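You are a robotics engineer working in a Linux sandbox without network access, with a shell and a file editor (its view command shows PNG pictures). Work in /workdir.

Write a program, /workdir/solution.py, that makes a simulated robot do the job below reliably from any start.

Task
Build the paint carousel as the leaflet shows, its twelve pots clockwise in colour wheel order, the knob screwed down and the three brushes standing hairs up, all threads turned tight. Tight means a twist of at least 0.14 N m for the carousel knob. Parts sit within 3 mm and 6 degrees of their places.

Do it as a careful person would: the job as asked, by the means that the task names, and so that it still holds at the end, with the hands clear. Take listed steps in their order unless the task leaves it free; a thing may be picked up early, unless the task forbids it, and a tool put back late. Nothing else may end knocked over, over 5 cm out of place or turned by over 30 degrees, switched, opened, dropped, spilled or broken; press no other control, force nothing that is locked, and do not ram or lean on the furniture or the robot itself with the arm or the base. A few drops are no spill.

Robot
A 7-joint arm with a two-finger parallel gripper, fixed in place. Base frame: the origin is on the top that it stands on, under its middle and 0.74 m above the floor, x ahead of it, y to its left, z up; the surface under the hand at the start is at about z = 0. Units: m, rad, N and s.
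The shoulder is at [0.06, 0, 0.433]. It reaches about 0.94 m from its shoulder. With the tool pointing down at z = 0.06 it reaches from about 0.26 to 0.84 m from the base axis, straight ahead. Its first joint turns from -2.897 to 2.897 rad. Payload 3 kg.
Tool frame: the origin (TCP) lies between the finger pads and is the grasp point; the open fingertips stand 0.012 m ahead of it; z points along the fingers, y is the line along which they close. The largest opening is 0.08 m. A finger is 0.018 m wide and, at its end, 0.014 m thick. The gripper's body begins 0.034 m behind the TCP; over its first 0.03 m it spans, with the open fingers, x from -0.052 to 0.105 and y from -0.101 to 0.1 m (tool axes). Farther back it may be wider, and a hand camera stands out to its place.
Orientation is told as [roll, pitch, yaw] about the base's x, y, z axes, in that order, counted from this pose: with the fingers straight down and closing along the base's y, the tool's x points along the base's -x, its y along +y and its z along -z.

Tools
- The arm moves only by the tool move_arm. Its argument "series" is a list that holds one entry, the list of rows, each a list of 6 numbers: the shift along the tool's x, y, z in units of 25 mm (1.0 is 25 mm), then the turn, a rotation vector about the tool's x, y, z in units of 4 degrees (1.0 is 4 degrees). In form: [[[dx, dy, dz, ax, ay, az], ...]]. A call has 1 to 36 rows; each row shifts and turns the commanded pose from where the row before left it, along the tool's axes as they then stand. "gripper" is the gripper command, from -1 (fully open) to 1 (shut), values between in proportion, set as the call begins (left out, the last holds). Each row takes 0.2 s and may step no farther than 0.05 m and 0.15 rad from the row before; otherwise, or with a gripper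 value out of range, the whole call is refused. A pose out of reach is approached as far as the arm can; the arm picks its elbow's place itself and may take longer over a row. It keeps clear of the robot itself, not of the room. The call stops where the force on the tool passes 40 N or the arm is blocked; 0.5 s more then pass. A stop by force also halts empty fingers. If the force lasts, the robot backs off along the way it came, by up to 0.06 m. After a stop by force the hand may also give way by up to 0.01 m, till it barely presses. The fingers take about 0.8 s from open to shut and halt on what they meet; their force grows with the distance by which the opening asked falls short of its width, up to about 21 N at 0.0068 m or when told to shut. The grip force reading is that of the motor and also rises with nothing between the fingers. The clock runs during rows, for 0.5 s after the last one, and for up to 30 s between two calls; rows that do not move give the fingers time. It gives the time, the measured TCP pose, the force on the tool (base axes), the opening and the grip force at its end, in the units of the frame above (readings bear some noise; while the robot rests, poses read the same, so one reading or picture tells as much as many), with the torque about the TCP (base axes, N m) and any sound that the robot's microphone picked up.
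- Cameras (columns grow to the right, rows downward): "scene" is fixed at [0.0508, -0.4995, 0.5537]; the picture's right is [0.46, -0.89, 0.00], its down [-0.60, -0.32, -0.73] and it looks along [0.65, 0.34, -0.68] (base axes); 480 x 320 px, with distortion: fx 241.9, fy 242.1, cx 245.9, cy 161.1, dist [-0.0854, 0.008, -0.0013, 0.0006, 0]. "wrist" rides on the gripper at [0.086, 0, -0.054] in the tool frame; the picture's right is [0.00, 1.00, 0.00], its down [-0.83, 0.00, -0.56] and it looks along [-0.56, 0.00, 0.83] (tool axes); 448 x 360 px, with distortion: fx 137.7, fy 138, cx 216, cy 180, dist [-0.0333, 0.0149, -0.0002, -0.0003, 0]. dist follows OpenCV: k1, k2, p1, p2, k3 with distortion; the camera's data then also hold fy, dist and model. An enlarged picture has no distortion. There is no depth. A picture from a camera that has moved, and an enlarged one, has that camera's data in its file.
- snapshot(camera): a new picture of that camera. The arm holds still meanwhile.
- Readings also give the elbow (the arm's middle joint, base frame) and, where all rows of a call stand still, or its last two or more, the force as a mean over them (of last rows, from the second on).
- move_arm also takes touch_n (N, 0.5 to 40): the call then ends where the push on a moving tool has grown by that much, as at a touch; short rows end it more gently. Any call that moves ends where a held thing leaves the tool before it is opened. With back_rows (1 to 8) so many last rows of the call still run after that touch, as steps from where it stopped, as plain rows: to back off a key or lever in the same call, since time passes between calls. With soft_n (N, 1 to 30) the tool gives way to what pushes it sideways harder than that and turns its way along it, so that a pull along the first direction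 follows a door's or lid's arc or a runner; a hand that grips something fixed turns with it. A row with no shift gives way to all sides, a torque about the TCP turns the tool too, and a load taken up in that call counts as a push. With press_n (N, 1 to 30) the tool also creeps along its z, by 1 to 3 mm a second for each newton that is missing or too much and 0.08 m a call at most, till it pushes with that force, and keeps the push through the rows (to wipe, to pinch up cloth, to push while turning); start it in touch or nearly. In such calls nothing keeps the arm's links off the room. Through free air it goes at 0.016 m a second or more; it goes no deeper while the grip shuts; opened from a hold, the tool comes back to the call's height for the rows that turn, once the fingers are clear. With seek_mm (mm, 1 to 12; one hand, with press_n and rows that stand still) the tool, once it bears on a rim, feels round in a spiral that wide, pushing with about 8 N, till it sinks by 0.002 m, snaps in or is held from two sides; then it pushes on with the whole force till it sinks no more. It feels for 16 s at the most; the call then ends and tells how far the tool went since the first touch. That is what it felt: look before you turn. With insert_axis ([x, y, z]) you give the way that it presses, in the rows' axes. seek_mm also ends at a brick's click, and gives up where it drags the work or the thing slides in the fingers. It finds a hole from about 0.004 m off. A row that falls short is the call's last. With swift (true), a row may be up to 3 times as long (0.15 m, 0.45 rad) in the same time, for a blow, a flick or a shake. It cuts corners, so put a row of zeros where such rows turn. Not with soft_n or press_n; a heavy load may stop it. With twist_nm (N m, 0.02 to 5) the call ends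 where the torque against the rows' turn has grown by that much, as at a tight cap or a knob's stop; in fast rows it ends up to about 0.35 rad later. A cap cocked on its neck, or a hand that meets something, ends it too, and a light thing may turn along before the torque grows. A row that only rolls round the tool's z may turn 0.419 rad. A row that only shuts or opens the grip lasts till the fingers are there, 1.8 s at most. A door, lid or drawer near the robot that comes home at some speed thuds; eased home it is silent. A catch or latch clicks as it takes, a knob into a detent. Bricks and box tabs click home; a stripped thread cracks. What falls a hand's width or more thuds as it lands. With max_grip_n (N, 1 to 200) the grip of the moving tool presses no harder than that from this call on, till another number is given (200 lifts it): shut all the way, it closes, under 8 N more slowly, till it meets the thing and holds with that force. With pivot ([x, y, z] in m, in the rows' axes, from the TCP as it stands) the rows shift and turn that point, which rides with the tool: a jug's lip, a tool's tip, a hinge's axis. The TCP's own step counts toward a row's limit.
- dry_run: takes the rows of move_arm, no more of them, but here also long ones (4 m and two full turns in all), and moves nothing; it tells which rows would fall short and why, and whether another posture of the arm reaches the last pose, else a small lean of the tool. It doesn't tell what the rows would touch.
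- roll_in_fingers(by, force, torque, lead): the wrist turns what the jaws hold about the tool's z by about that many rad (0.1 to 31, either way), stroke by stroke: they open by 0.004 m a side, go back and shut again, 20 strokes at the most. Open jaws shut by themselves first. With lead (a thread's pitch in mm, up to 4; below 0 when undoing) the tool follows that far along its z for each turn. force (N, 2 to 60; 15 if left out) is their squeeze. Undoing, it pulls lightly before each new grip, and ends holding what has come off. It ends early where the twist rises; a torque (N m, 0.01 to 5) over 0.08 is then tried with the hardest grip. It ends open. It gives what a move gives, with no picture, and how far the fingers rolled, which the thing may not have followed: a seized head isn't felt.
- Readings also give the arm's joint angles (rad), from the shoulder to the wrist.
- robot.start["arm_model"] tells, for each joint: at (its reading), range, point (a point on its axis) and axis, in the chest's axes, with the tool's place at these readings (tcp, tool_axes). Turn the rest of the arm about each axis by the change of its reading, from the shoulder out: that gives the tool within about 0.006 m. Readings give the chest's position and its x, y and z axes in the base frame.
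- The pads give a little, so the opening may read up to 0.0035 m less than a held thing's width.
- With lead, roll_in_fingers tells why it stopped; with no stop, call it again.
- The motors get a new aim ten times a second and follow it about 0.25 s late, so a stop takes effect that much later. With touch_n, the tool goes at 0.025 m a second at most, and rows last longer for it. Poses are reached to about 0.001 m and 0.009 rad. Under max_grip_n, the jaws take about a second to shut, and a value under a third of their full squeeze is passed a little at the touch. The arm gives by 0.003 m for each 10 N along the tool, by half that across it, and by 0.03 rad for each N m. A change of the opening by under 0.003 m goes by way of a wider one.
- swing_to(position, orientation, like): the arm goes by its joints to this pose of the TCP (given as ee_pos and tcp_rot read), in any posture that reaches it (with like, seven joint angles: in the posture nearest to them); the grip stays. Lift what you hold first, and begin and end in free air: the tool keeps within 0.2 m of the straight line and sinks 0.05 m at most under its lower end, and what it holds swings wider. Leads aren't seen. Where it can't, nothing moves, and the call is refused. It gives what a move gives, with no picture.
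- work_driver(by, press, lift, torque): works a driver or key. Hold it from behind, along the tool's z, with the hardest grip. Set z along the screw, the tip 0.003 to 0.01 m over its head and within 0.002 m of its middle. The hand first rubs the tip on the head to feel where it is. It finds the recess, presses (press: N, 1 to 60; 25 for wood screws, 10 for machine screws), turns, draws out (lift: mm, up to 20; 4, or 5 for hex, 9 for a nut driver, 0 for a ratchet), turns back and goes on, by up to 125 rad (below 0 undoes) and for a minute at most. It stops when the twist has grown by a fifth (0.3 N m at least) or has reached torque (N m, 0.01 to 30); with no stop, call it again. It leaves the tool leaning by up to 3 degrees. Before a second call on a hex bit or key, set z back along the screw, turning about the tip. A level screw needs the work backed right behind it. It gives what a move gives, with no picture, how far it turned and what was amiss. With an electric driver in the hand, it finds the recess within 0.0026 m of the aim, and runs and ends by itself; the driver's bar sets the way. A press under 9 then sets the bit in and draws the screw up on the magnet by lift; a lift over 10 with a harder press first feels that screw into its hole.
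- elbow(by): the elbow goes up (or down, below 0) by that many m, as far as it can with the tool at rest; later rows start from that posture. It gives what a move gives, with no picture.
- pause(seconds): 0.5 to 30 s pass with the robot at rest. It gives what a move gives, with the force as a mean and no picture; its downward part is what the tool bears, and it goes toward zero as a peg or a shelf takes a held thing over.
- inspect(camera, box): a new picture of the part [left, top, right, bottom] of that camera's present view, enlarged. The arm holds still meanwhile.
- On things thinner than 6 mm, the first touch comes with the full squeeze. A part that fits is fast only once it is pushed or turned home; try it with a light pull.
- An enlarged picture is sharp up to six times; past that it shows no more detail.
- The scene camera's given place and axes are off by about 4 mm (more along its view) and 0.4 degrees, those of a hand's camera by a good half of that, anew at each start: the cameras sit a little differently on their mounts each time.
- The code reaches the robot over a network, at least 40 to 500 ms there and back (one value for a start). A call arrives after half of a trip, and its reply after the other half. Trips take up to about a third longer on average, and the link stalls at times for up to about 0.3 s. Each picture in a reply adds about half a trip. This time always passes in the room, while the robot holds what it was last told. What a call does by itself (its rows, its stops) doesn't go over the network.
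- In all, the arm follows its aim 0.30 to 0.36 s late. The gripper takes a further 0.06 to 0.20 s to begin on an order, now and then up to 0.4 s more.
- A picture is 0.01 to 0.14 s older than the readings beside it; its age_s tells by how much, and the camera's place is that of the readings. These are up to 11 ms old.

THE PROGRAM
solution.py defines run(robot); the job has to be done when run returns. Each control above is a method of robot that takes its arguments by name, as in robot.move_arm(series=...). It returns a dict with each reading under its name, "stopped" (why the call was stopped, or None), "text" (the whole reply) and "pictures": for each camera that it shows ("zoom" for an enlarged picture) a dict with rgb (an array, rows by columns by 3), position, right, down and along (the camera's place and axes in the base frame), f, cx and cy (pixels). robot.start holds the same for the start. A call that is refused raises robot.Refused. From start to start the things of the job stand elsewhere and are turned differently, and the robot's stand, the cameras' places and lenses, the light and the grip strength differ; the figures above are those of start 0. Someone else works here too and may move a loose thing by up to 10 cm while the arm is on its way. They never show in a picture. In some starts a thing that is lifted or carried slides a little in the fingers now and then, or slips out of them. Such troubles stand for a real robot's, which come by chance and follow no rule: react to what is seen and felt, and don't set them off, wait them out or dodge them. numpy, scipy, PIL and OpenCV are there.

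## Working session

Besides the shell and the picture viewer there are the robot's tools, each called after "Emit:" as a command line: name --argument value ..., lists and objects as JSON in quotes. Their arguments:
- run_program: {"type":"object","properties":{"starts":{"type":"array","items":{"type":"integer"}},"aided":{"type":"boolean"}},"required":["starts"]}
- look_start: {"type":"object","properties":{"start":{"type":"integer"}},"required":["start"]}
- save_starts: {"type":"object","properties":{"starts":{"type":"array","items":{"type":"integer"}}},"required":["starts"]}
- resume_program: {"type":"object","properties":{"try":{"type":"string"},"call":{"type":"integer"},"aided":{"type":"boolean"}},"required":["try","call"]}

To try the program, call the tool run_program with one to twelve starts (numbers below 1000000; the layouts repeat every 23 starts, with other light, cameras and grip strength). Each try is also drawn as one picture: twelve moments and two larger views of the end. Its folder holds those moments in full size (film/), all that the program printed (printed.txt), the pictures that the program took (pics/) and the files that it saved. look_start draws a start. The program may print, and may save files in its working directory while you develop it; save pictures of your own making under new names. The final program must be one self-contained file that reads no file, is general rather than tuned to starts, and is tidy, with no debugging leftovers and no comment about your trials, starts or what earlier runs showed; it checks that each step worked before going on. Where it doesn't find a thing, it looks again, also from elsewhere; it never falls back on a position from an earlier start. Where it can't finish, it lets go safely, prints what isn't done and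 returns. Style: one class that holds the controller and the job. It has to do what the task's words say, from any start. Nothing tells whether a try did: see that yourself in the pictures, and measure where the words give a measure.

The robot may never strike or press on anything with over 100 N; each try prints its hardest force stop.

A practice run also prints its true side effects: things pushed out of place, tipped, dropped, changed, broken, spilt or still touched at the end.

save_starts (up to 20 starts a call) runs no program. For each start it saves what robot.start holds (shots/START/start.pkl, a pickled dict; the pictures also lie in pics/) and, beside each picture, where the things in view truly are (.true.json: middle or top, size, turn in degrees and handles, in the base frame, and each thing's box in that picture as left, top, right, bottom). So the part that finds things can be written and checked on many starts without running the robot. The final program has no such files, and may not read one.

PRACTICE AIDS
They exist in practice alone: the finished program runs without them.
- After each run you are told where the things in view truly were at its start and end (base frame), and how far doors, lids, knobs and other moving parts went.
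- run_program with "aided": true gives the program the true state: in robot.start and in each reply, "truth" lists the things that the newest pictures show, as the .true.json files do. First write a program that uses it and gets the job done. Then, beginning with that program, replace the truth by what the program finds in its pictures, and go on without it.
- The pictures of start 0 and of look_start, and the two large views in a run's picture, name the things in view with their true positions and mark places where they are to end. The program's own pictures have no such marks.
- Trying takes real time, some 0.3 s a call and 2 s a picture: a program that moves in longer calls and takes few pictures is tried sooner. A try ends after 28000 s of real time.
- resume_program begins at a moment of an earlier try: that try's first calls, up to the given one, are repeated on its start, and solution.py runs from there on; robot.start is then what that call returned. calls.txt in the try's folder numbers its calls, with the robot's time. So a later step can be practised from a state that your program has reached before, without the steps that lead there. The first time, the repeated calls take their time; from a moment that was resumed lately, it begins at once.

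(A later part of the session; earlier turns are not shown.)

```bash
cd /workdir; L=runs/049_start234/log.txt; grep -a -n "STOP" $L | cut -c1-220 | head -30; n=$(grep -a -n "washer is held up" $L | head -1 | cut -d: -f1); sed -n "$((n-60)),$((n+3))p" $L | cut -c1-190 | grep -av "fit fit_part\|fit search"
```

```text
283:        #63 move_arm t=94 rows=20 {touch_n:6.0000} [0.4774, -0.3411, 0.1347] F [-0.7, 0.2, 0.4] T [-0.03, -0.08, 0.0] w 0.0512 37.8 STOP stopped in row 5: the force on the tool changed by as much a {'stopped in row 5
284:        #64 move_arm t=95 rows=17 {touch_n:6.0000} [0.4767, -0.3414, 0.1338] F [-3.1, -0.8, -0.7] T [0.04, 0.01, -0.15] w 0.0512 38.0 STOP stopped in row 3: the force on the tool changed by as much a {'stopped in row
285:        #65 move_arm t=96 rows=17 {touch_n:9.0000} [0.477, -0.3421, 0.1312] F [-0.9, -4.5, -2.5] T [0.02, 0.04, -0.25] w 0.0512 37.4 STOP stopped in row 3: the force on the tool changed by as much a {'stopped in row 
286:        #66 move_arm t=98 rows=16 {touch_n:12.0000} [0.4763, -0.3414, 0.1077] F [-2.2, -2.6, -0.9] T [0.0, -0.03, -0.19] w 0.0512 37.2 STOP stopped in row 7: the force on the tool changed by as much a {'stopped in ro
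287:        #67 move_arm t=100 rows=12 {touch_n:12.0000} [0.4769, -0.3419, 0.0944] F [-2.0, -3.4, -1.5] T [0.03, 0.0, -0.31] w 0.0512 38.1 STOP stopped in row 6: the force on the tool changed by as much a {'stopped in ro
288:        #68 move_arm t=101 rows=9 {touch_n:12.0000} [0.4768, -0.3419, 0.0941] F [-4.9, -2.1, 3.9] T [-0.42, -0.46, -0.21] w 0.0512 37.3 STOP stopped in row 3: the force on the tool changed by as much a {'stopped in r
289:        #69 move_arm t=102 rows=9 {touch_n:15.0000} [0.4772, -0.3421, 0.0922] F [0.1, -2.7, -2.5] T [0.08, 0.01, -0.06] w 0.0512 37.9 STOP stopped in row 3: the force on the tool passed its limit at  {'stops so far':
421:        #114 move_arm t=169 rows=7 {touch_n:4.0000} [0.5504, -0.3684, 0.1577] F [-0.6, -0.5, -0.8] T [-0.02, 0.01, 0.02] w 0.0508 38.0 STOP stopped in row 6: the force on the tool changed by as much a {'stops so far'
427:          #116 move_arm t=175 rows=3 {press_n:7,seek_mm:3,insert_axis:[0.0040,-0.0070,1.0000]} [0.5492, -0.3676, 0.1127] F [-0.94, 0.36, 1.76] T [0.04, 0.02, -0.03] w 0.0508 38.0 STOP stopped in row 3: it sank and be
517:        #144 move_arm t=217 rows=7 {touch_n:4.0000} [0.5488, -0.3687, 0.1812] F [0.3, -0.2, -2.7] T [0.02, 0.0, -0.01] w 0.0356 38.0 STOP stopped in row 6: the force on the tool changed by as much a {'stops so far': 
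526:        #148 move_arm t=230 rows=5 {touch_n:3.0000} [0.547, -0.3676, 0.0634] F [-0.2, 0.1, -3.0] T [0.02, 0.02, 0.03] w 0.0356 37.8 STOP stopped in row 5: the force on the tool changed by as much a {'stops so far': '
612:        #178 move_arm t=276 rows=4 {touch_n:3.0000} [0.5068, -0.4611, 0.0681] F [-0.1, 0.0, 0.6] T [0.0, -0.03, -0.01] w 0.0332 37.9 STOP stopped in row 4: the force on the tool changed by as much a {'stops so far': 
685:        #206 move_arm t=327 rows=5 {touch_n:3.0000} [0.4673, -0.4293, 0.0693] F [0.7, 0.1, -0.1] T [0.01, 0.01, 0.02] w 0.0332 37.9 STOP stopped in row 5: the force on the tool changed by as much a {'stops so far': '
760:        #234 move_arm t=372 rows=5 {touch_n:3.0000} [0.4486, -0.3837, 0.0686] F [-1.1, -0.2, 0.4] T [0.0, -0.01, 0.0] w 0.0334 38.3 STOP stopped in row 5: the force on the tool changed by as much a {'stops so far': '
834:        #262 move_arm t=413 rows=4 {touch_n:3.0000} [0.4551, -0.3345, 0.0681] F [0.2, -0.8, 0.0] T [0.04, 0.0, 0.0] w 0.0334 38.5 STOP stopped in row 4: the force on the tool changed by as much a {'stops so far': '1,
910:        #291 move_arm t=463 rows=14 {touch_n:4.0000} [0.4836, -0.2932, 0.074] F [0.2, 0.5, 1.6] T [0.02, -0.01, 0.02] w 0.0335 37.7 STOP stopped in row 14: the force on the tool changed by as much  {'stops so far': '
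917:        #295 move_arm t=471 rows=14 {touch_n:6.0000} [0.484, -0.2936, 0.0744] F [-0.9, 0.8, 1.3] T [0.0, 0.0, -0.01] w 0.0335 38.1 STOP stopped in row 14: the force on the tool changed by as much  {'stops so far': '1
1033:        #339 move_arm t=544 rows=5 {touch_n:3.0000} [0.5308, -0.2696, 0.0682] F [-0.2, -0.7, 2.0] T [-0.01, 0.01, 0.0] w 0.0331 38.0 STOP stopped in row 5: the force on the tool changed by as much a {'stops so far':
1165:          #384 move_arm t=630 rows=34 {} [0.3765, -0.4317, 0.2392] F [0.3, 0.7, -0.7] T [-0.06, 0.04, 0.0] w 0.0002 29.6 STOP stopped in row 23: the held thing left the tool; the command {'heard': 'thud', 'stops so 
1285:        #420 move_arm t=683 rows=5 {touch_n:3.0000} [0.6267, -0.304, 0.0694] F [-0.4, 0.6, 0.3] T [0.01, 0.02, -0.03] w 0.0332 38.1 STOP stopped in row 5: the force on the tool changed by as much a {'stops so far': 
1356:        #446 move_arm t=726 rows=5 {touch_n:3.0000} [0.6482, -0.3528, 0.0696] F [0.6, 0.8, 1.2] T [0.0, -0.01, -0.05] w 0.0335 37.5 STOP stopped in row 5: the force on the tool changed by as much a {'stops so far': 
1426:        #472 move_arm t=774 rows=14 {touch_n:4.0000} [0.6425, -0.4031, 0.0748] F [0.6, 0.6, -0.9] T [0.01, 0.0, -0.01] w 0.0335 38.0 STOP stopped in row 14: the force on the tool changed by as much  {'stops so far':
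1433:        #476 move_arm t=781 rows=14 {touch_n:6.0000} [0.6431, -0.4038, 0.0749] F [-1.5, 1.3, 0.0] T [0.0, 0.07, 0.0] w 0.0335 38.5 STOP stopped in row 14: the force on the tool changed by as much  {'stops so far': '
1442:        #481 move_arm t=790 rows=4 {touch_n:3.0000} [0.6427, -0.4022, 0.0684] F [-0.6, 0.0, 0.9] T [0.01, 0.02, -0.02] w 0.0335 37.9 STOP stopped in row 4: the force on the tool changed by as much a {'stops so far':
1515:        #507 move_arm t=829 rows=5 {touch_n:3.0000} [0.6123, -0.4466, 0.0684] F [-0.8, 1.1, 1.4] T [0.0, 0.0, 0.0] w 0.0335 37.8 STOP stopped in row 5: the force on the tool changed by as much a {'stops so far': '1,
1618:        #548 move_arm t=905 rows=14 {touch_n:4.0000} [0.6257, -0.4339, 0.0746] F [-0.9, 1.0, 0.1] T [0.01, 0.04, -0.02] w 0.0337 37.9 STOP stopped in row 13: the force on the tool changed by as much  {'stops so far'
1625:        #552 move_arm t=912 rows=14 {touch_n:6.0000} [0.6274, -0.4332, 0.0759] F [-1.5, -0.1, -0.6] T [0.02, 0.05, 0.03] w 0.0337 37.7 STOP stopped in row 13: the force on the tool changed by as much  {'stops so far
1634:        #557 move_arm t=921 rows=5 {touch_n:3.0000} [0.626, -0.433, 0.0688] F [0.1, 0.8, 1.3] T [0.03, 0.03, 0.01] w 0.0337 37.9 STOP stopped in row 5: the force on the tool changed by as much a {'stops so far': '1,
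1716:        #584 move_arm t=960 rows=11 {touch_n:6.0000} [0.5489, -0.369, 0.1523] F [-0.9, 1.8, 0.7] T [0.0, 0.02, 0.01] w 0.0232 37.9 STOP stopped in row 4: the force on the tool changed by as much a {'stops so far': '
1718:          #585 move_arm t=966 rows=3 {press_n:7,seek_mm:3,insert_axis:[-0.4350,-0.0018,0.9004]} [0.5485, -0.3685, 0.1096] F [-0.42, 0.48, 2.43] T [0.03, 0.01, -0.02] w 0.0232 37.9 STOP stopped in row 3: it sank and 
          #44 move_arm t=67 rows=19 {} [0.5117, -0.1735, 0.0896] F [0.4, 0.2, 0.0] T [0.01, -0.01, 0.0] w 0.0681 0.1  
          #45 move_arm t=69 rows=2 {} [0.5112, -0.1756, 0.0838] F [0.7, 0.5, 1.1] T [0.0, 0.0, -0.02] w 0.0681 0.0  
        > follow_moves
          #46 inspect [0, 0, 448, 360]
          > find_parts [view] [11] [[ 0.1838 -0.472 ],[0.7838 0.128 ]] 0.6000
          < find_parts {washer:[ 0.3078 -0.342 ],amber:[ 0.3378 -0.314 ],lime:[ 0.2898 -0.14  ],blue:[ 0.2698 -0.312 ],violet:[ 0.3358 -0.372 ],sleeve:[ 0.5258 -0.406 ],block:[0.4038 0.056 ]
        < follow_moves False  
        > measure_part washer
          #47 inspect [170, 186, 263, 261]
          > locate [view] [washer]
          < locate washer@[ 0.5116 -0.1742] z0.0120 t0.00 f-1.26 s0.91  
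          > locate [view] [washer@[ 0.5116 -0.1742] z0.0120 t0.00 f-1.26 s0.91]
          < locate washer@[ 0.5116 -0.1742] z0.0120 t0.00 f-0.30 s0.92  
        #48 move_arm t=70 rows=2 {} [0.5118, -0.1737, 0.0832] F [-0.2, 0.8, -0.2] T [0.01, -0.01, -0.04] w 0.0681 0.0  
        #49 move_arm t=74 rows=8 {touch_n:4.0000} [0.5119, -0.1749, 0.0178] F [-0.4, 0.0, 0.0] T [0.0, -0.01, 0.03] w 0.0681 0.0  
        #50 move_arm t=75 rows=2 {} [0.511, -0.1743, 0.0187] F [0.2, -0.4, -0.3] T [0.01, 0.05, 0.02] w 0.0681 0.0  
        #51 move_arm t=77 rows=3 {gripper:1.0000} [0.511, -0.1743, 0.0186] F [-0.15, 0.01, 0.08] T [0.0, -0.01, -0.04] w 0.0512 37.9  
        > learn_hold True
          #52 inspect [149, 190, 283, 298]
        < learn_hold  hold([ 0.0006 -0.0002  0.0066] 0.721) 
        #53 move_arm t=79 rows=4 {} [0.512, -0.1744, 0.0348] F [0.4, -0.6, -1.1] T [-0.01, -0.01, 0.02] w 0.0512 37.4  
        #54 move_arm t=80 rows=3 {} [0.5107, -0.1738, 0.0829] F [0.4, -0.4, -0.6] T [0.0, 0.0, 0.0] w 0.0512 37.7  
      < take True  cpu 1.9
      > bring fn
        > travel [ 0.4776 -0.3412  0.1956 -0.6207  0.721 ]
          #55 move_arm t=82 rows=5 {} [0.5112, -0.1745, 0.1653] F [-0.3, 0.1, -0.9] T [-0.03, 0.0, -0.01] w 0.0512 37.5  
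          #56 move_arm t=85 rows=9 {} [0.4782, -0.34, 0.1973] F [0.5, 0.7, -0.3] T [-0.02, 0.01, -0.01] w 0.0512 38.5  
          #57 move_arm t=86 rows=2 {} [0.4774, -0.3408, 0.1958] F [0.2, -0.1, -0.9] T [-0.01, 0.03, -0.02] w 0.0512 37.5  
        > measure_hold
          #58 inspect [149, 188, 284, 296]
          fit measure_hold [ 0.0006 -0.0002  0.0066  0.721 ] support 0.93
        < measure_hold False hold([ 0.0006 -0.0002  0.0066] 0.721) 
      < bring plan([ 0.4776 -0.3412  0.0566 -0.6207  0.721 ] cost 3.90 z 0.050 tilt 0.00 n1/1)  
      > insert plan([ 0.4776 -0.3412  0.0566 -0.6207  0.721 ] cost 3.90 z 0.050 tilt 0.00 n1/1) 0.1470 0.0055
        #59 move_arm t=89 rows=8 {touch_n:4.0000} [0.4781, -0.3423, 0.1648] F [-0.6, 0.5, -0.9] T [0.0, 0.0, 0.03] w 0.0512 37.8  
        #60 move_arm t=90 rows=3 {touch_n:4.0000} [0.4773, -0.3407, 0.1576] F [0.0, -0.3, -1.7] T [0.01, 0.02, -0.04] w 0.0512 37.9  
        > measure_hold
          #61 inspect [149, 188, 284, 296]
          fit measure_hold [ 0.0006 -0.0002  0.0066  0.721 ] support 0.93
        < measure_hold False hold([ 0.0006 -0.0002  0.0066] 0.721) 
        #62 move_arm t=92 rows=7 {touch_n:4.0000} [0.4772, -0.3412, 0.1477] F [0.1, -0.9, -1.2] T [0.03, 0.0, -0.02] w 0.0512 37.4  
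      > lower 0.0500 False
        #63 move_arm t=94 rows=20 {touch_n:6.0000} [0.4774, -0.3411, 0.1347] F [-0.7, 0.2, 0.4] T [-0.03, -0.08, 0.0] w 0.0512 37.8 STOP stopped in row 5: the force on the tool changed by as
        #64 move_arm t=95 rows=17 {touch_n:6.0000} [0.4767, -0.3414, 0.1338] F [-3.1, -0.8, -0.7] T [0.04, 0.01, -0.15] w 0.0512 38.0 STOP stopped in row 3: the force on the tool changed by 
        #65 move_arm t=96 rows=17 {touch_n:9.0000} [0.477, -0.3421, 0.1312] F [-0.9, -4.5, -2.5] T [0.02, 0.04, -0.25] w 0.0512 37.4 STOP stopped in row 3: the force on the tool changed by a
        #66 move_arm t=98 rows=16 {touch_n:12.0000} [0.4763, -0.3414, 0.1077] F [-2.2, -2.6, -0.9] T [0.0, -0.03, -0.19] w 0.0512 37.2 STOP stopped in row 7: the force on the tool changed by
        #67 move_arm t=100 rows=12 {touch_n:12.0000} [0.4769, -0.3419, 0.0944] F [-2.0, -3.4, -1.5] T [0.03, 0.0, -0.31] w 0.0512 38.1 STOP stopped in row 6: the force on the tool changed by
        #68 move_arm t=101 rows=9 {touch_n:12.0000} [0.4768, -0.3419, 0.0941] F [-4.9, -2.1, 3.9] T [-0.42, -0.46, -0.21] w 0.0512 37.3 STOP stopped in row 3: the force on the tool changed b
        #69 move_arm t=102 rows=9 {touch_n:15.0000} [0.4772, -0.3421, 0.0922] F [0.1, -2.7, -2.5] T [0.08, 0.01, -0.06] w 0.0512 37.9 STOP stopped in row 3: the force on the tool passed its 
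        > measure_hold
          #70 inspect [149, 188, 284, 296]
          fit measure_hold [ 0.0006 -0.0002  0.0066  0.721 ] support 0.88
        < measure_hold False hold([ 0.0006 -0.0002  0.0066] 0.721) 
      ! lower RuntimeError('the washer is held up on its way down')
    ! mount RuntimeError('the washer is held up on its way down')
  ! step RuntimeError('the washer is held up on its way down')
  > recover
```

```bash
cd /workdir; ls src dev runs | tail -80; wc -l src/*.py
```

```text
036_start134
037_start129
038_start117
038_start118
038_start119
038_start120
038_start121
038_start123
038_start124
038_start125
038_start126
038_start128
038_start130
038_start131
039_start120
039_start121
039_start124
039_start126
039_start131
039_start133
039_start135
039_start136
039_start137
039_start138
039_start139
039_start145
040_start135
041_start135
042_start139
043_start139
044_start200
044_start201
044_start202
044_start203
044_start204
044_start205
044_start206
044_start207
044_start208
044_start209
044_start210
044_start211
045_start203
046_start203
047_start212
047_start213
047_start214
047_start215
047_start216
047_start217
047_start218
047_start219
047_start220
047_start221
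047_start222
047_start232
048_start222
049_start223
049_start224
049_start225
049_start226
049_start227
049_start228
049_start229
049_start230
049_start231
049_start233
049_start234
049_start243

src:
10_head.py
20_geometry.py
25_class.py
27_arm.py
30_sight.py
40_measure.py
45_search.py
50_move.py
60_job.py
    98 src/10_head.py
   204 src/20_geometry.py
    31 src/25_class.py
   102 src/27_arm.py
   200 src/30_sight.py
   501 src/40_measure.py
   175 src/45_search.py
   374 src/50_move.py
   452 src/60_job.py
  2137 total
```

```bash
cd /workdir; cat src/10_head.py src/20_geometry.py src/25_class.py src/27_arm.py
```

```text
"""Builds the paint carousel from its loose parts, as its leaflet shows.

The wrist camera maps the table and measures each part; a small planner picks
the hand's turn and lean for each grip so that hand and arm stay clear of
everything else.  A pose is [x, y, z, yaw, lean]: the jaws always close along a
level line, and a positive lean lifts the camera's side of the hand.
"""
from contextlib import suppress
from types import SimpleNamespace as Record

import cv2
import numpy as np
from scipy.optimize import least_squares, linear_sum_assignment
from scipy.spatial.transform import Rotation

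# ---------------------------------------------------------------- the parts

# Colours are ranges of hue, saturation and value, with the table scaled to TABLE_RGB.
WHEEL = {"red": ((-2, 5), (.45, 1), (100, 300)), "coral": ((13, 19), (.45, 1), (115, 340)),
         "orange": ((30, 38), (.5, 1), (120, 340)), "amber": ((45, 53), (.55, 1), (115, 320)),
         "yellow": ((57, 71), (.5, 1), (125, 350)), "lime": ((79, 86), (.55, 1), (115, 320)),
         "green": ((131, 141), (.5, 1), (75, 210)), "teal": ((172, 181), (.5, 1), (85, 260)),
         "blue": ((211, 219), (.5, 1), (110, 320)), "indigo": ((226, 243), (.28, 1), (45, 160)),
         "violet": ((263, 274), (.38, 1), (90, 270)), "magenta": ((321, 330), (.45, 1), (105, 300))}
TABLE_RGB = np.float32([85, 112, 90])

UPRIGHT = (0, .25, -.25, .45, -.45, .12, -.12, .35, -.35, .58, .72, -.55, .85, 1.0)
LEANING = (.72, .85, .45, .25, 0, -.25, -.45)
LYING = np.pi / 2


def shape(*pieces, marks=(), bands=(), rest=0., printed=False, tilts=(), **more):
    """A part that is round about its axis, made of convex pieces, each a list of (radius, height).

    marks, bands: circles that show on its end faces and round its side; rest: its underside's height
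    in store; printed: its top bears letters or holes; tilts: at which it can come to rest after a fall;
    face: (radius, height) of the disc seen from above; grip: (radius, height) where the jaws take hold;
    free: the lift that takes it off what it stands on; leans: the hand's, best first.
    """
    solids = [(max(piece)[0], piece[0][1], piece[-1][1]) for piece in pieces]
    return Record(pieces=pieces, solids=solids, radius=max(solids)[0], height=solids[-1][2],
                  marks=marks, bands=bands, rest=rest, printed=printed, tilts=tilts, **more)


SHAPES = {
    "foot": shape([(.075, 0), (.075, .014)], [(.045, .014), (.02, .022)], [(.005, .022), (.005, .147)],
                  marks=[(.003, .147), (.005, .134)], face=(.075, .012), colour=((175, 420), (0, .7), (0, 85))),
    "washer": shape([(.0258, 0), (.0258, .005)], marks=[(.0062, .005)], rest=.012,
                    face=(.026, .005), colour=((37, 54), (.4, 1), (90, 400)),
                    grip=(.026, .0065), free=.016, leans=LEANING),
    "turntable": shape([(.126, 0), (.126, .013)], [(.018, .013), (.018, .048)],
                       marks=[(.018, .048), (.0057, .048)],
                       face=(.126, .013), colour=((30, 56), (.25, .65), (85, 400)),
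                       grip=(.018, .036), free=.006, leans=LEANING),
    "pot": shape([(.0138, 0), (.0164, .0023), (.0166, .0345)], [(.0171, .0345), (.0171, .0439), (.0161, .046)],
                 printed=True, tilts=[LYING], face=(.017, .046), colour=None,
                 grip=(.017, .038), free=.008, leans=UPRIGHT),
    "sleeve": shape([(.0119, 0), (.0119, .0195), (.0115, .02)], tilts=[LYING],
                    face=(.012, .02), colour=((0, 360), (0, .6), (0, 60)),
                    grip=(.012, .016), free=.008, leans=LEANING),
    "block": shape([(.02887, 0), (.02887, .04)], printed=True, tilts=[LYING],
                   face=(.029, .04), colour=((0, 360), (0, .2), (140, 400)),
                   grip=(.029, .03), free=.008, leans=LEANING),
    "knob": shape([(.0072, 0), (.0072, .0044)],
                  [(.0119, .0044), (.0119, .015), (.0096, .0179), (.0047, .0202)], marks=[(.0072, 0)],
                  tilts=[.68, LYING, np.pi], face=(.012, .015), colour=((38, 58), (.55, 1), (60, 400)),
                  grip=(.012, .0155), free=.008, leans=UPRIGHT),
    "brush": shape([(.0025, 0), (.0042, .0025), (.0048, .006), (.0053, .065), (.005, .1038)],
                   [(.0052, .1038), (.0052, .131)], [(.0051, .131), (.0063, .147), (.0055, .1495), (.004, .15)],
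                   bands=[(.0052, .1038), (.0052, .131)], rest=.005, tilts=[LYING, 1.4, 1.25, 1.1],
                   face=(.006, .15), colour=((28, 55), (.2, .65), (85, 400)),
                   grip=(.0052, .121), free=.04, leans=(-.72, -.55, -.85, -.45, -.35, -.25, 0, .25, .45, -1.0)),
}
HANDLE = Record(length=.1038, colour=((190, 220), (.5, 1), (25, 200)))
RACK = Record(half=(.072, .026), top=.035, pitch=.048, colour=((8, 40), (.35, 1), (25, 135)))
PEG = Record(radius=.016, top=.019, face=(.016, .012))
LEAFLET = Record(width=.424, run=.15, top=.268, depth=.19, thick=.006, prop=.12)
POST = Record(top=.147, shoulder=.134, lead_mm=1.25, tight=.14)
POCKETS = Record(ring=.1, radius=.0174, rim=.04, floor=.031)
BRUSH_HOLES = Record(ring=.0195, radius=.0068, rim=.135, floor=.1, pivot=.02)
# Height of each part's underside on the finished post.
SEATS = {"washer": .022, "turntable": .027, "sleeve": .075, "block": .095, "knob": .136}

# ---------------------------------------------------------------- the robot

TOOL_DOWN = np.diag([-1., 1., -1.])
CAMERA = np.array([.086, 0, -.054])
CAMERA_AXES = np.array([[0, 1, 0], [-.8267, 0, -.5625], [-.5625, 0, .8267]])
WAIST = np.array([.06, 0.])
STAND = Record(low=(-.195, -.128, .072), high=(.147, .217, .101))
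STAND_COLUMNS = [(.06, 0, .09, .1, .55), (-.02, 0, .1, .1, .2), (-.16, .17, .04, .1, 1.2),
                 (0, .03, .11, 0, .1)]
# Balls that cover the forearm: back from the wrist, aside along its axis, radius.
FOREARM = [(0, -.015, .052), (0, .03, .054), (0, .08, .054), (.06, .09, .04), (.11, .08, .038),
           (.16, .05, .05), (.21, .01, .062), (.29, 0, .07)]
JAW_SPAN = .08
MIN_GAP = .003
MAX_TRIES = 12


# ---------------------------------------------------------------- geometry

def wrap(angle):
    return (angle + np.pi) % (2 * np.pi) - np.pi


def heading(angle):
    return np.stack([np.cos(angle), np.sin(angle)], -1)


def bearing(xy):
    """Direction of a place as seen from the arm's first joint."""
    return np.arctan2(xy[..., 1] - WAIST[1], xy[..., 0] - WAIST[0])


def tool_axes(yaw, lean):
    """The tool's axes as columns; works on arrays too."""
    cy, sy, cl, sl = np.broadcast_arrays(np.cos(yaw), np.sin(yaw), np.cos(lean), np.sin(lean))
    rows = [[-cy * cl, -sy, -cy * sl], [-sy * cl, cy, -sy * sl], [sl, 0 * sl, -cl]]
    return np.stack([np.stack(row, -1) for row in rows], -2)


def circle(centre, radius, angles):
    return np.asarray(centre) + np.c_[radius * heading(angles), 0 * angles]


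def turn_z(angle):
    return Rotation.from_rotvec([0, 0, angle]).as_matrix()


def stance(form, xy, z, tilt=0., facing=0.):
    """Turn and shift of a part with its middle over xy, its lowest point at z and its top tilted toward facing."""
    turn = Rotation.from_euler("yz", [tilt, facing]).as_matrix()
    lowest = min(height * np.cos(tilt) - radius * abs(np.sin(tilt))
                 for piece in form.pieces for radius, height in piece)
    return turn, np.r_[xy - turn[:2, 2] * form.height / 2, z - lowest]


def part_frame(part):
    return stance(part.shape, part.xy, part.z, part.tilt, part.facing)


def skin(form):
    """Points on a part's surface, in its own frame."""
    return np.vstack([circle([0, 0, z], radius, np.linspace(0, 2 * np.pi, int(8 + 500 * radius), endpoint=False))
                      for radius, z0, z1 in form.solids for z in np.linspace(z0, z1, int(2 + 60 * (z1 - z0)))])


def grip_poses(form, hold, xy, z, yaws):
    """The hand's poses, one for each yaw, when it holds a part that is at this place.

    A hold has the TCP's offset in the part's frame, the hand's lean at which the part is upright,
    the tilt that the part has, or is to have, toward the hand's yaw, that yaw if it is not free,
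    the jaws' opening, and how far they are to sweep the part along their line as they shut.
    """
    turn, shift = stance(form, np.zeros(2), z, hold.tilt)
    ahead, aside, height = shift + turn @ hold.offset + [0, hold.sweep, 0]
    yaws = np.atleast_1d(yaws)
    return np.c_[xy + ahead * heading(yaws) + aside * heading(yaws + np.pi / 2),
                 height + 0 * yaws, yaws, hold.lean + hold.tilt + 0 * yaws]


def changed(record, **changes):
    return Record(**{**vars(record), **changes})


def box_skin(low, high, step=.012):
    """Points on the faces of a box."""
    grid = np.meshgrid(*[np.linspace(a, b, max(2, int(np.ceil((b - a) / step)) + 1))
                         for a, b in zip(low, high)])
    points = np.stack(grid, -1).reshape(-1, 3)
    return points[(np.isclose(points, low) | np.isclose(points, high)).any(1)]


def box_planes(centre, angle, half, bottom, top):
    """An upright box as rows (normal, offset); inside, normal . p - offset < 0."""
    planes = [[0, 0, 1, top], [0, 0, -1, -bottom]]
    for k in range(4):
        normal = heading(angle + k * np.pi / 2)
        planes.append([*normal, 0, normal @ centre + half[k % 2]])
    return np.array(planes, float)


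def leaflet_blocks(sheet):
    """The leaflet's leaning board, the prop behind it and the plate under it, as rows of planes."""
    slope = np.r_[-sheet.back * LEAFLET.top, LEAFLET.run] / np.hypot(LEAFLET.top, LEAFLET.run)
    face = np.r_[slope, slope[:2] @ sheet.middle]
    board, prop, plate = (
        box_planes(sheet.middle + sheet.back * LEAFLET.depth / 2, np.arctan2(*sheet.back[::-1]),
                   (LEAFLET.depth / 2, half), 0, top)
        for half, top in ((sheet.half, LEAFLET.top), (LEAFLET.prop, LEAFLET.top), (sheet.half, LEAFLET.thick)))
    return [np.vstack([board, face, -face + [0, 0, 0, LEAFLET.thick]]), np.vstack([prop, face]), plate]


def finger_points(opening):
    one = np.array([[x, opening / 2 + y, z] for z, thick in ((.012, .014), (0, .016), (-.011, .018),
                                                            (-.022, .024), (-.034, .028))
                    for x in (-.0095, 0, .0095) for y in (0, thick)])
    return np.vstack([one, one * [1, -1, 1]])


def hand_points():
    """The skin of the hand without its fingers, in the tool frame."""
    body = box_skin((-.02, -.102, -.105), (.02, .102, -.034))
    body[:, 0] *= 1 + (-.034 - body[:, 2]) * 7.5
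    camera = box_skin((-.0135,) * 3, (.0135,) * 3, .014) @ CAMERA_AXES + [.0925, 0, -.062]
    stalk = np.vstack([np.linspace([.033, y, -.084], [.078, y, -.063], 6) for y in (-.006, .006)])
    flange = [circle([0, 0, z], .046, np.arange(16) * np.pi / 8) for z in (-.103, -.125, -.15)]
    return np.vstack([body, camera, stalk, *flange,
                      box_skin((-.052, -.018, -.082), (-.03, .018, -.039)),
                      box_skin((-.032, -.092, -.142), (.032, -.04, -.1), .03),
                      box_skin((-.007, .04, -.127), (.007, .106, -.1), .03)])


HAND = hand_points()


# ---------------------------------------------------------------- pictures

def colour_match(hsv, colour):
    """How well each pixel fits the given hue, saturation and value ranges, 0 to 1."""
    (h0, h1), (s0, s1), (v0, v1) = colour
    hue = np.abs((hsv[..., 0] - (h0 + h1) / 2 + 180) % 360 - 180) - (h1 - h0) / 2
    if s0 == 0:
        hue = np.minimum(hue, (hsv[..., 1] - .12) * 140)
    saturation = np.maximum(s0 - hsv[..., 1], hsv[..., 1] - s1)
    value = np.maximum(v0 - hsv[..., 2], hsv[..., 2] - v1)
    return (np.clip(1 - hue / 14, 0, 1) * np.clip(1 - saturation / .12, 0, 1)
            * np.clip(1 - value / 25, 0, 1)).astype(np.float32)


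def is_table(rgb):
    red, green, blue = np.moveaxis(np.log(rgb), -1, 0)
    return (green - red > .14) & (2 * green - red - blue > .36) & (green > np.log(40))


def disc_response(match, radius, cell):
    """High where a disc of this radius matches and the ring around it does not."""
    reach = int(np.ceil((radius * 1.1 + .011) / cell))
    distance = np.hypot(*np.mgrid[-reach:reach + 1, -reach:reach + 1]) * cell
    inside = distance <= radius - .001
    ring = (distance >= radius * 1.1 + .002) & (distance <= radius * 1.1 + .011)
    return cv2.filter2D(match, -1, np.float32(inside / inside.sum() - ring / ring.sum()))


def peaks(response, count, spacing):
    """The (column, row) of the highest separate peaks."""
    response, found = response.copy(), []
    for _ in range(count):
        found.append(cv2.minMaxLoc(response)[3])
        cv2.circle(response, found[-1], int(spacing), -1., -1)
    return found


def outline(form, eye):
    """Points and tangents of a part's edges as they show from eye, all in the part's own frame.

    The long sides of a slender part get few points, as they tell little about where it ends.
    """
    ahead = np.array([0, 0, form.height / 2]) - eye
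    across = np.linalg.svd(ahead[None])[2][1:]

    def flat(points):
        return np.float32((points - eye) @ across.T / ((points - eye) @ ahead)[:, None])

    hulls, edges = [], []
    for piece in form.pieces:
        rings = np.vstack([circle([0, 0, z], radius, np.arange(96) * np.pi / 48) for radius, z in piece])
        hulls.append(rings[cv2.convexHull(flat(rings), returnPoints=False)[:, 0]])
    loops = [np.vstack([hull, hull[:1]]) for hull in hulls]
    sparse = min(1., 4 * form.radius / form.height)
    lengths = [np.r_[0, np.cumsum(np.linalg.norm(np.diff(flat(loop), axis=0), axis=1)
                                  * np.where(np.abs(np.diff(loop[:, 2])) > .01, sparse, 1))] for loop in loops]
    spacing = max(length[-1] for length in lengths) / 96
    for loop, length, hull in zip(loops, lengths, hulls):
        stations = np.arange(spacing / 2, length[-1], spacing)
        points = np.stack([np.interp(stations, length, column) for column in loop.T], 1)
        tangents = np.diff(loop, axis=0)[np.searchsorted(length, stations) - 1]
        shown = np.ones(len(points), bool)
        for other in [flat(other) for other in hulls if other is not hull]:
            shown &= np.array([cv2.pointPolygonTest(other, point, False) < 0 for point in flat(points).tolist()], bool)
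        edges.append((points[shown], tangents[shown] / np.linalg.norm(tangents[shown], axis=1, keepdims=True)))
    edges += [ring_outline([[0, 0, z]], radius) for radius, z in form.marks
              if (eye[2] - z) * np.sign(z - 1e-4) > .4 * np.linalg.norm(ahead)]
    for radius, z in form.bands:
        points, tangents = ring_outline([[0, 0, z]], radius)
        shown = points[:, :2] @ eye[:2] > .15 * radius * np.linalg.norm(ahead)
        edges.append((points[shown], tangents[shown]))
    return joined(*edges)


def ring_outline(centres, radius):
    """Points and tangents of level circles about these centres."""
    angles = np.arange(32) * np.pi / 16
    return (np.vstack([circle(centre, radius, angles) for centre in centres]),
            np.tile(circle([0, 0, 0], 1, angles + np.pi / 2), (len(centres), 1)))


def joined(*outlines):
    return tuple(np.vstack(column) for column in zip(*outlines))




class CarouselBuilder:
    """The controller and the job.  A step that fails raises RuntimeError."""

    def __init__(self, robot):
        self.robot = robot
        self.model = {key: np.array(value, float) for key, value in robot.start["arm_model"].items()}
        self.chest = np.array(robot.start["chest position"])
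        self.optics = {key: robot.start["pictures"]["wrist"][key] for key in ("f", "cx", "cy")}
        self.lens = np.zeros(6)
        self.tint = self.leaflet = self.rack = self.held = self.hold = self.pockets = self.holes = None
        self.walls, self.reserved, self.way_back, self.twist = [], [], [], 0.
        self.gain = np.ones(3, np.float32)
        self.parts = {}
        for name in ("foot", "washer", "turntable", *WHEEL, "sleeve", "block", "knob",
                     "brush 1", "brush 2", "brush 3"):
            kind = "pot" if name in WHEEL else name.split()[0]
            form = SHAPES[kind]
            self.parts[name] = Record(name=name, kind=kind, shape=form, colour=WHEEL.get(name, form.colour),
                                      state="lost", xy=None, z=form.rest, tilt=0., facing=0., home=None,
                                      sought=False, tries=0)
        self.foot = self.parts["foot"]
        self.pots = [self.parts[name] for name in WHEEL]
        self.brushes = [part for part in self.parts.values() if part.kind == "brush"]
        self.read(robot.start)

    def standing(self):
        """The parts that stand about on the table, the foot and the brushes apart."""
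        return [part for part in self.parts.values()
                if part.state == "loose" and not part.tilt and part.kind not in ("foot", "brush")]

    # ------------------------------------------------------------ the arm and what it must miss

    def forward(self, joints):
        """For rows of joint angles: the tool's place and axes, and each joint's point and axis."""
        model, count = self.model, len(joints)
        turn, shift = np.tile(np.eye(3), (count, 1, 1)), np.tile(self.chest, (count, 1))
        points, axes = [], []
        for k, (point, axis) in enumerate(zip(model["point"], model["axis"])):
            points.append(turn @ point + shift)
            axes.append(turn @ axis)
            turn = turn @ Rotation.from_rotvec(np.outer(joints[:, k] - model["at"][k], axis)).as_matrix()
            shift = points[-1] - turn @ point
        return turn @ model["tcp"] + shift, turn @ model["tool_axes"].T, np.stack(points, 1), np.stack(axes, 1)

    def inverse(self, poses):
        """Joint angles with the elbow high, and whether they reach each pose."""
        goal, side = tool_axes(poses[:, 3], poses[:, 4]), bearing(poses)
        joints = np.tile([0, .4, 0, 2.0, 0, .7, 0], (len(poses), 1))
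        joints[:, 0], joints[:, 6] = side, side - poses[:, 3]
        low, high = self.model["range"].T + [[.06], [-.06]]
        for step in range(45):
            tcp, tool, points, axes = self.forward(joints)
            twist = Rotation.from_matrix(goal @ tool.transpose(0, 2, 1)).as_rotvec()
            error = np.c_[poses[:, :3] - tcp, .3 * twist]
            jacobian = np.concatenate([np.cross(axes, tcp[:, None] - points), .3 * axes], 2)
            pull = np.array([0, 0, 1, 0, .02, 0, 0]) * (2e-3 if step < 33 else 0)
            normal = jacobian @ jacobian.transpose(0, 2, 1) + np.diag(pull + (2e-3 if step < 15 else 2e-4))
            change = np.linalg.solve(normal, jacobian @ error[..., None] - (pull * joints)[..., None])[..., 0]
            joints = np.clip(joints + np.clip(change, -.3, .3), low, high)
        return joints, np.linalg.norm(error, axis=1) < .001

    def obstacles(self, skip=()):
        """Upright cylinders (x, y, radius, bottom, top) and convex blocks (rows of planes)."""
        low, high = np.array(STAND.low), np.array(STAND.high)
        cylinders = STAND_COLUMNS + self.reserved
        blocks = [box_planes((low + high)[:2] / 2, 0, (high - low)[:2] / 2, low[2], high[2])]
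        for part in self.parts.values():
            if part.state == "held" or part.xy is None or part.name in skip:
                continue
            if part.tilt:
                turn, shift = part_frame(part)
                planes = box_planes(np.zeros(2), 0, [part.shape.radius] * 2, 0, part.shape.height)
                normals = planes[:, :3] @ turn.T
                blocks.append(np.c_[normals, planes[:, 3] + normals @ shift])
            else:
                cylinders += [(*part.xy, r, part.z + z0, part.z + z1) for r, z0, z1 in part.shape.solids]
        if self.parts["washer"].home is not None:
            cylinders.append((*self.parts["washer"].home, PEG.radius, 0, PEG.top))
        if self.rack:
            blocks.append(box_planes(self.rack.xy, self.rack.angle, RACK.half, 0, RACK.top))
        if self.leaflet:
            blocks += leaflet_blocks(self.leaflet)
        return cylinders, blocks + [-wall[None] for wall in self.walls]

    def gaps(self, points, radii=0., skip=()):
        """For each row of points, its distance from each obstacle, up to 0.05."""
        cylinders, blocks = self.obstacles(skip)
        points = points.astype(np.float32)
        radii = np.broadcast_to(np.float32(radii), points.shape[1:2])
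        low, high = points.min(0) - radii[:, None] - .05, points.max(0) + radii[:, None] + .05
        result = np.full((len(points), len(cylinders) + len(blocks)), .05)
        for k, (x, y, radius, bottom, top) in enumerate(cylinders):
            near = ((low < [x + radius, y + radius, top]) & (high > [x - radius, y - radius, bottom])).all(1)
            if near.any():
                p = points[:, near]
                across = np.hypot(p[..., 0] - x, p[..., 1] - y) - radius
                along = np.maximum(bottom - p[..., 2], p[..., 2] - top)
                distance = np.where((across > 0) & (along > 0), np.hypot(across, along),
                                    np.maximum(across, along))
                result[:, k] = (distance - radii[near]).min(1)
        for k, planes in enumerate(blocks, len(cylinders)):
            distance = np.max([points @ plane[:3] - plane[3] for plane in np.float32(planes)], 0)
            result[:, k] = (distance - radii).min(1)
        return np.minimum(result, .05)

    def hand_gaps(self, tcp, tool, opening, load=None, skip=()):
        """Distances of the hand, and of what it holds, from each obstacle and the table."""
        local = np.vstack([HAND, finger_points(opening)] + ([] if load is None else [load]))
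        points = local @ tool.transpose(0, 2, 1) + tcp[:, None]
        return np.c_[self.gaps(points, skip=skip), points[:, :len(HAND), 2].min(1).clip(max=.05)]

    def pose_gaps(self, poses, opening, load=None, skip=()):
        return self.hand_gaps(poses[:, :3], tool_axes(poses[:, 3], poses[:, 4]), opening, load, skip)

    def arm_gaps(self, joints):
        """Distances of forearm and wrist from each obstacle and the table."""
        _, _, points, axes = self.forward(joints)
        elbow, wrist, last, along, side = points[:, 3], points[:, 5], points[:, 6], axes[:, 4], axes[:, 5]
        last = last + axes[:, 6] * np.sum((wrist - last) * axes[:, 6], 1, keepdims=True)
        balls = [(elbow, .085), (last, .05), (last + .05 * axes[:, 6], .048), (last - .04 * axes[:, 6], .05)]
        balls += [(wrist - back * along + aside * side, radius) for back, aside, radius in FOREARM]
        centres, radii = np.stack([ball[0] for ball in balls], 1), np.array([ball[1] for ball in balls])
        return np.c_[self.gaps(centres, radii), (centres[..., 2] - radii).min(1).clip(max=.05)]

    @staticmethod
    def load_points(part, hold):
        """The skin of a part in the tool frame, held as given."""
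        return (skin(part.shape) - hold.offset) @ tool_axes(0., hold.lean)

    def load(self):
        return self.load_points(self.held, self.hold) if self.held else None
```

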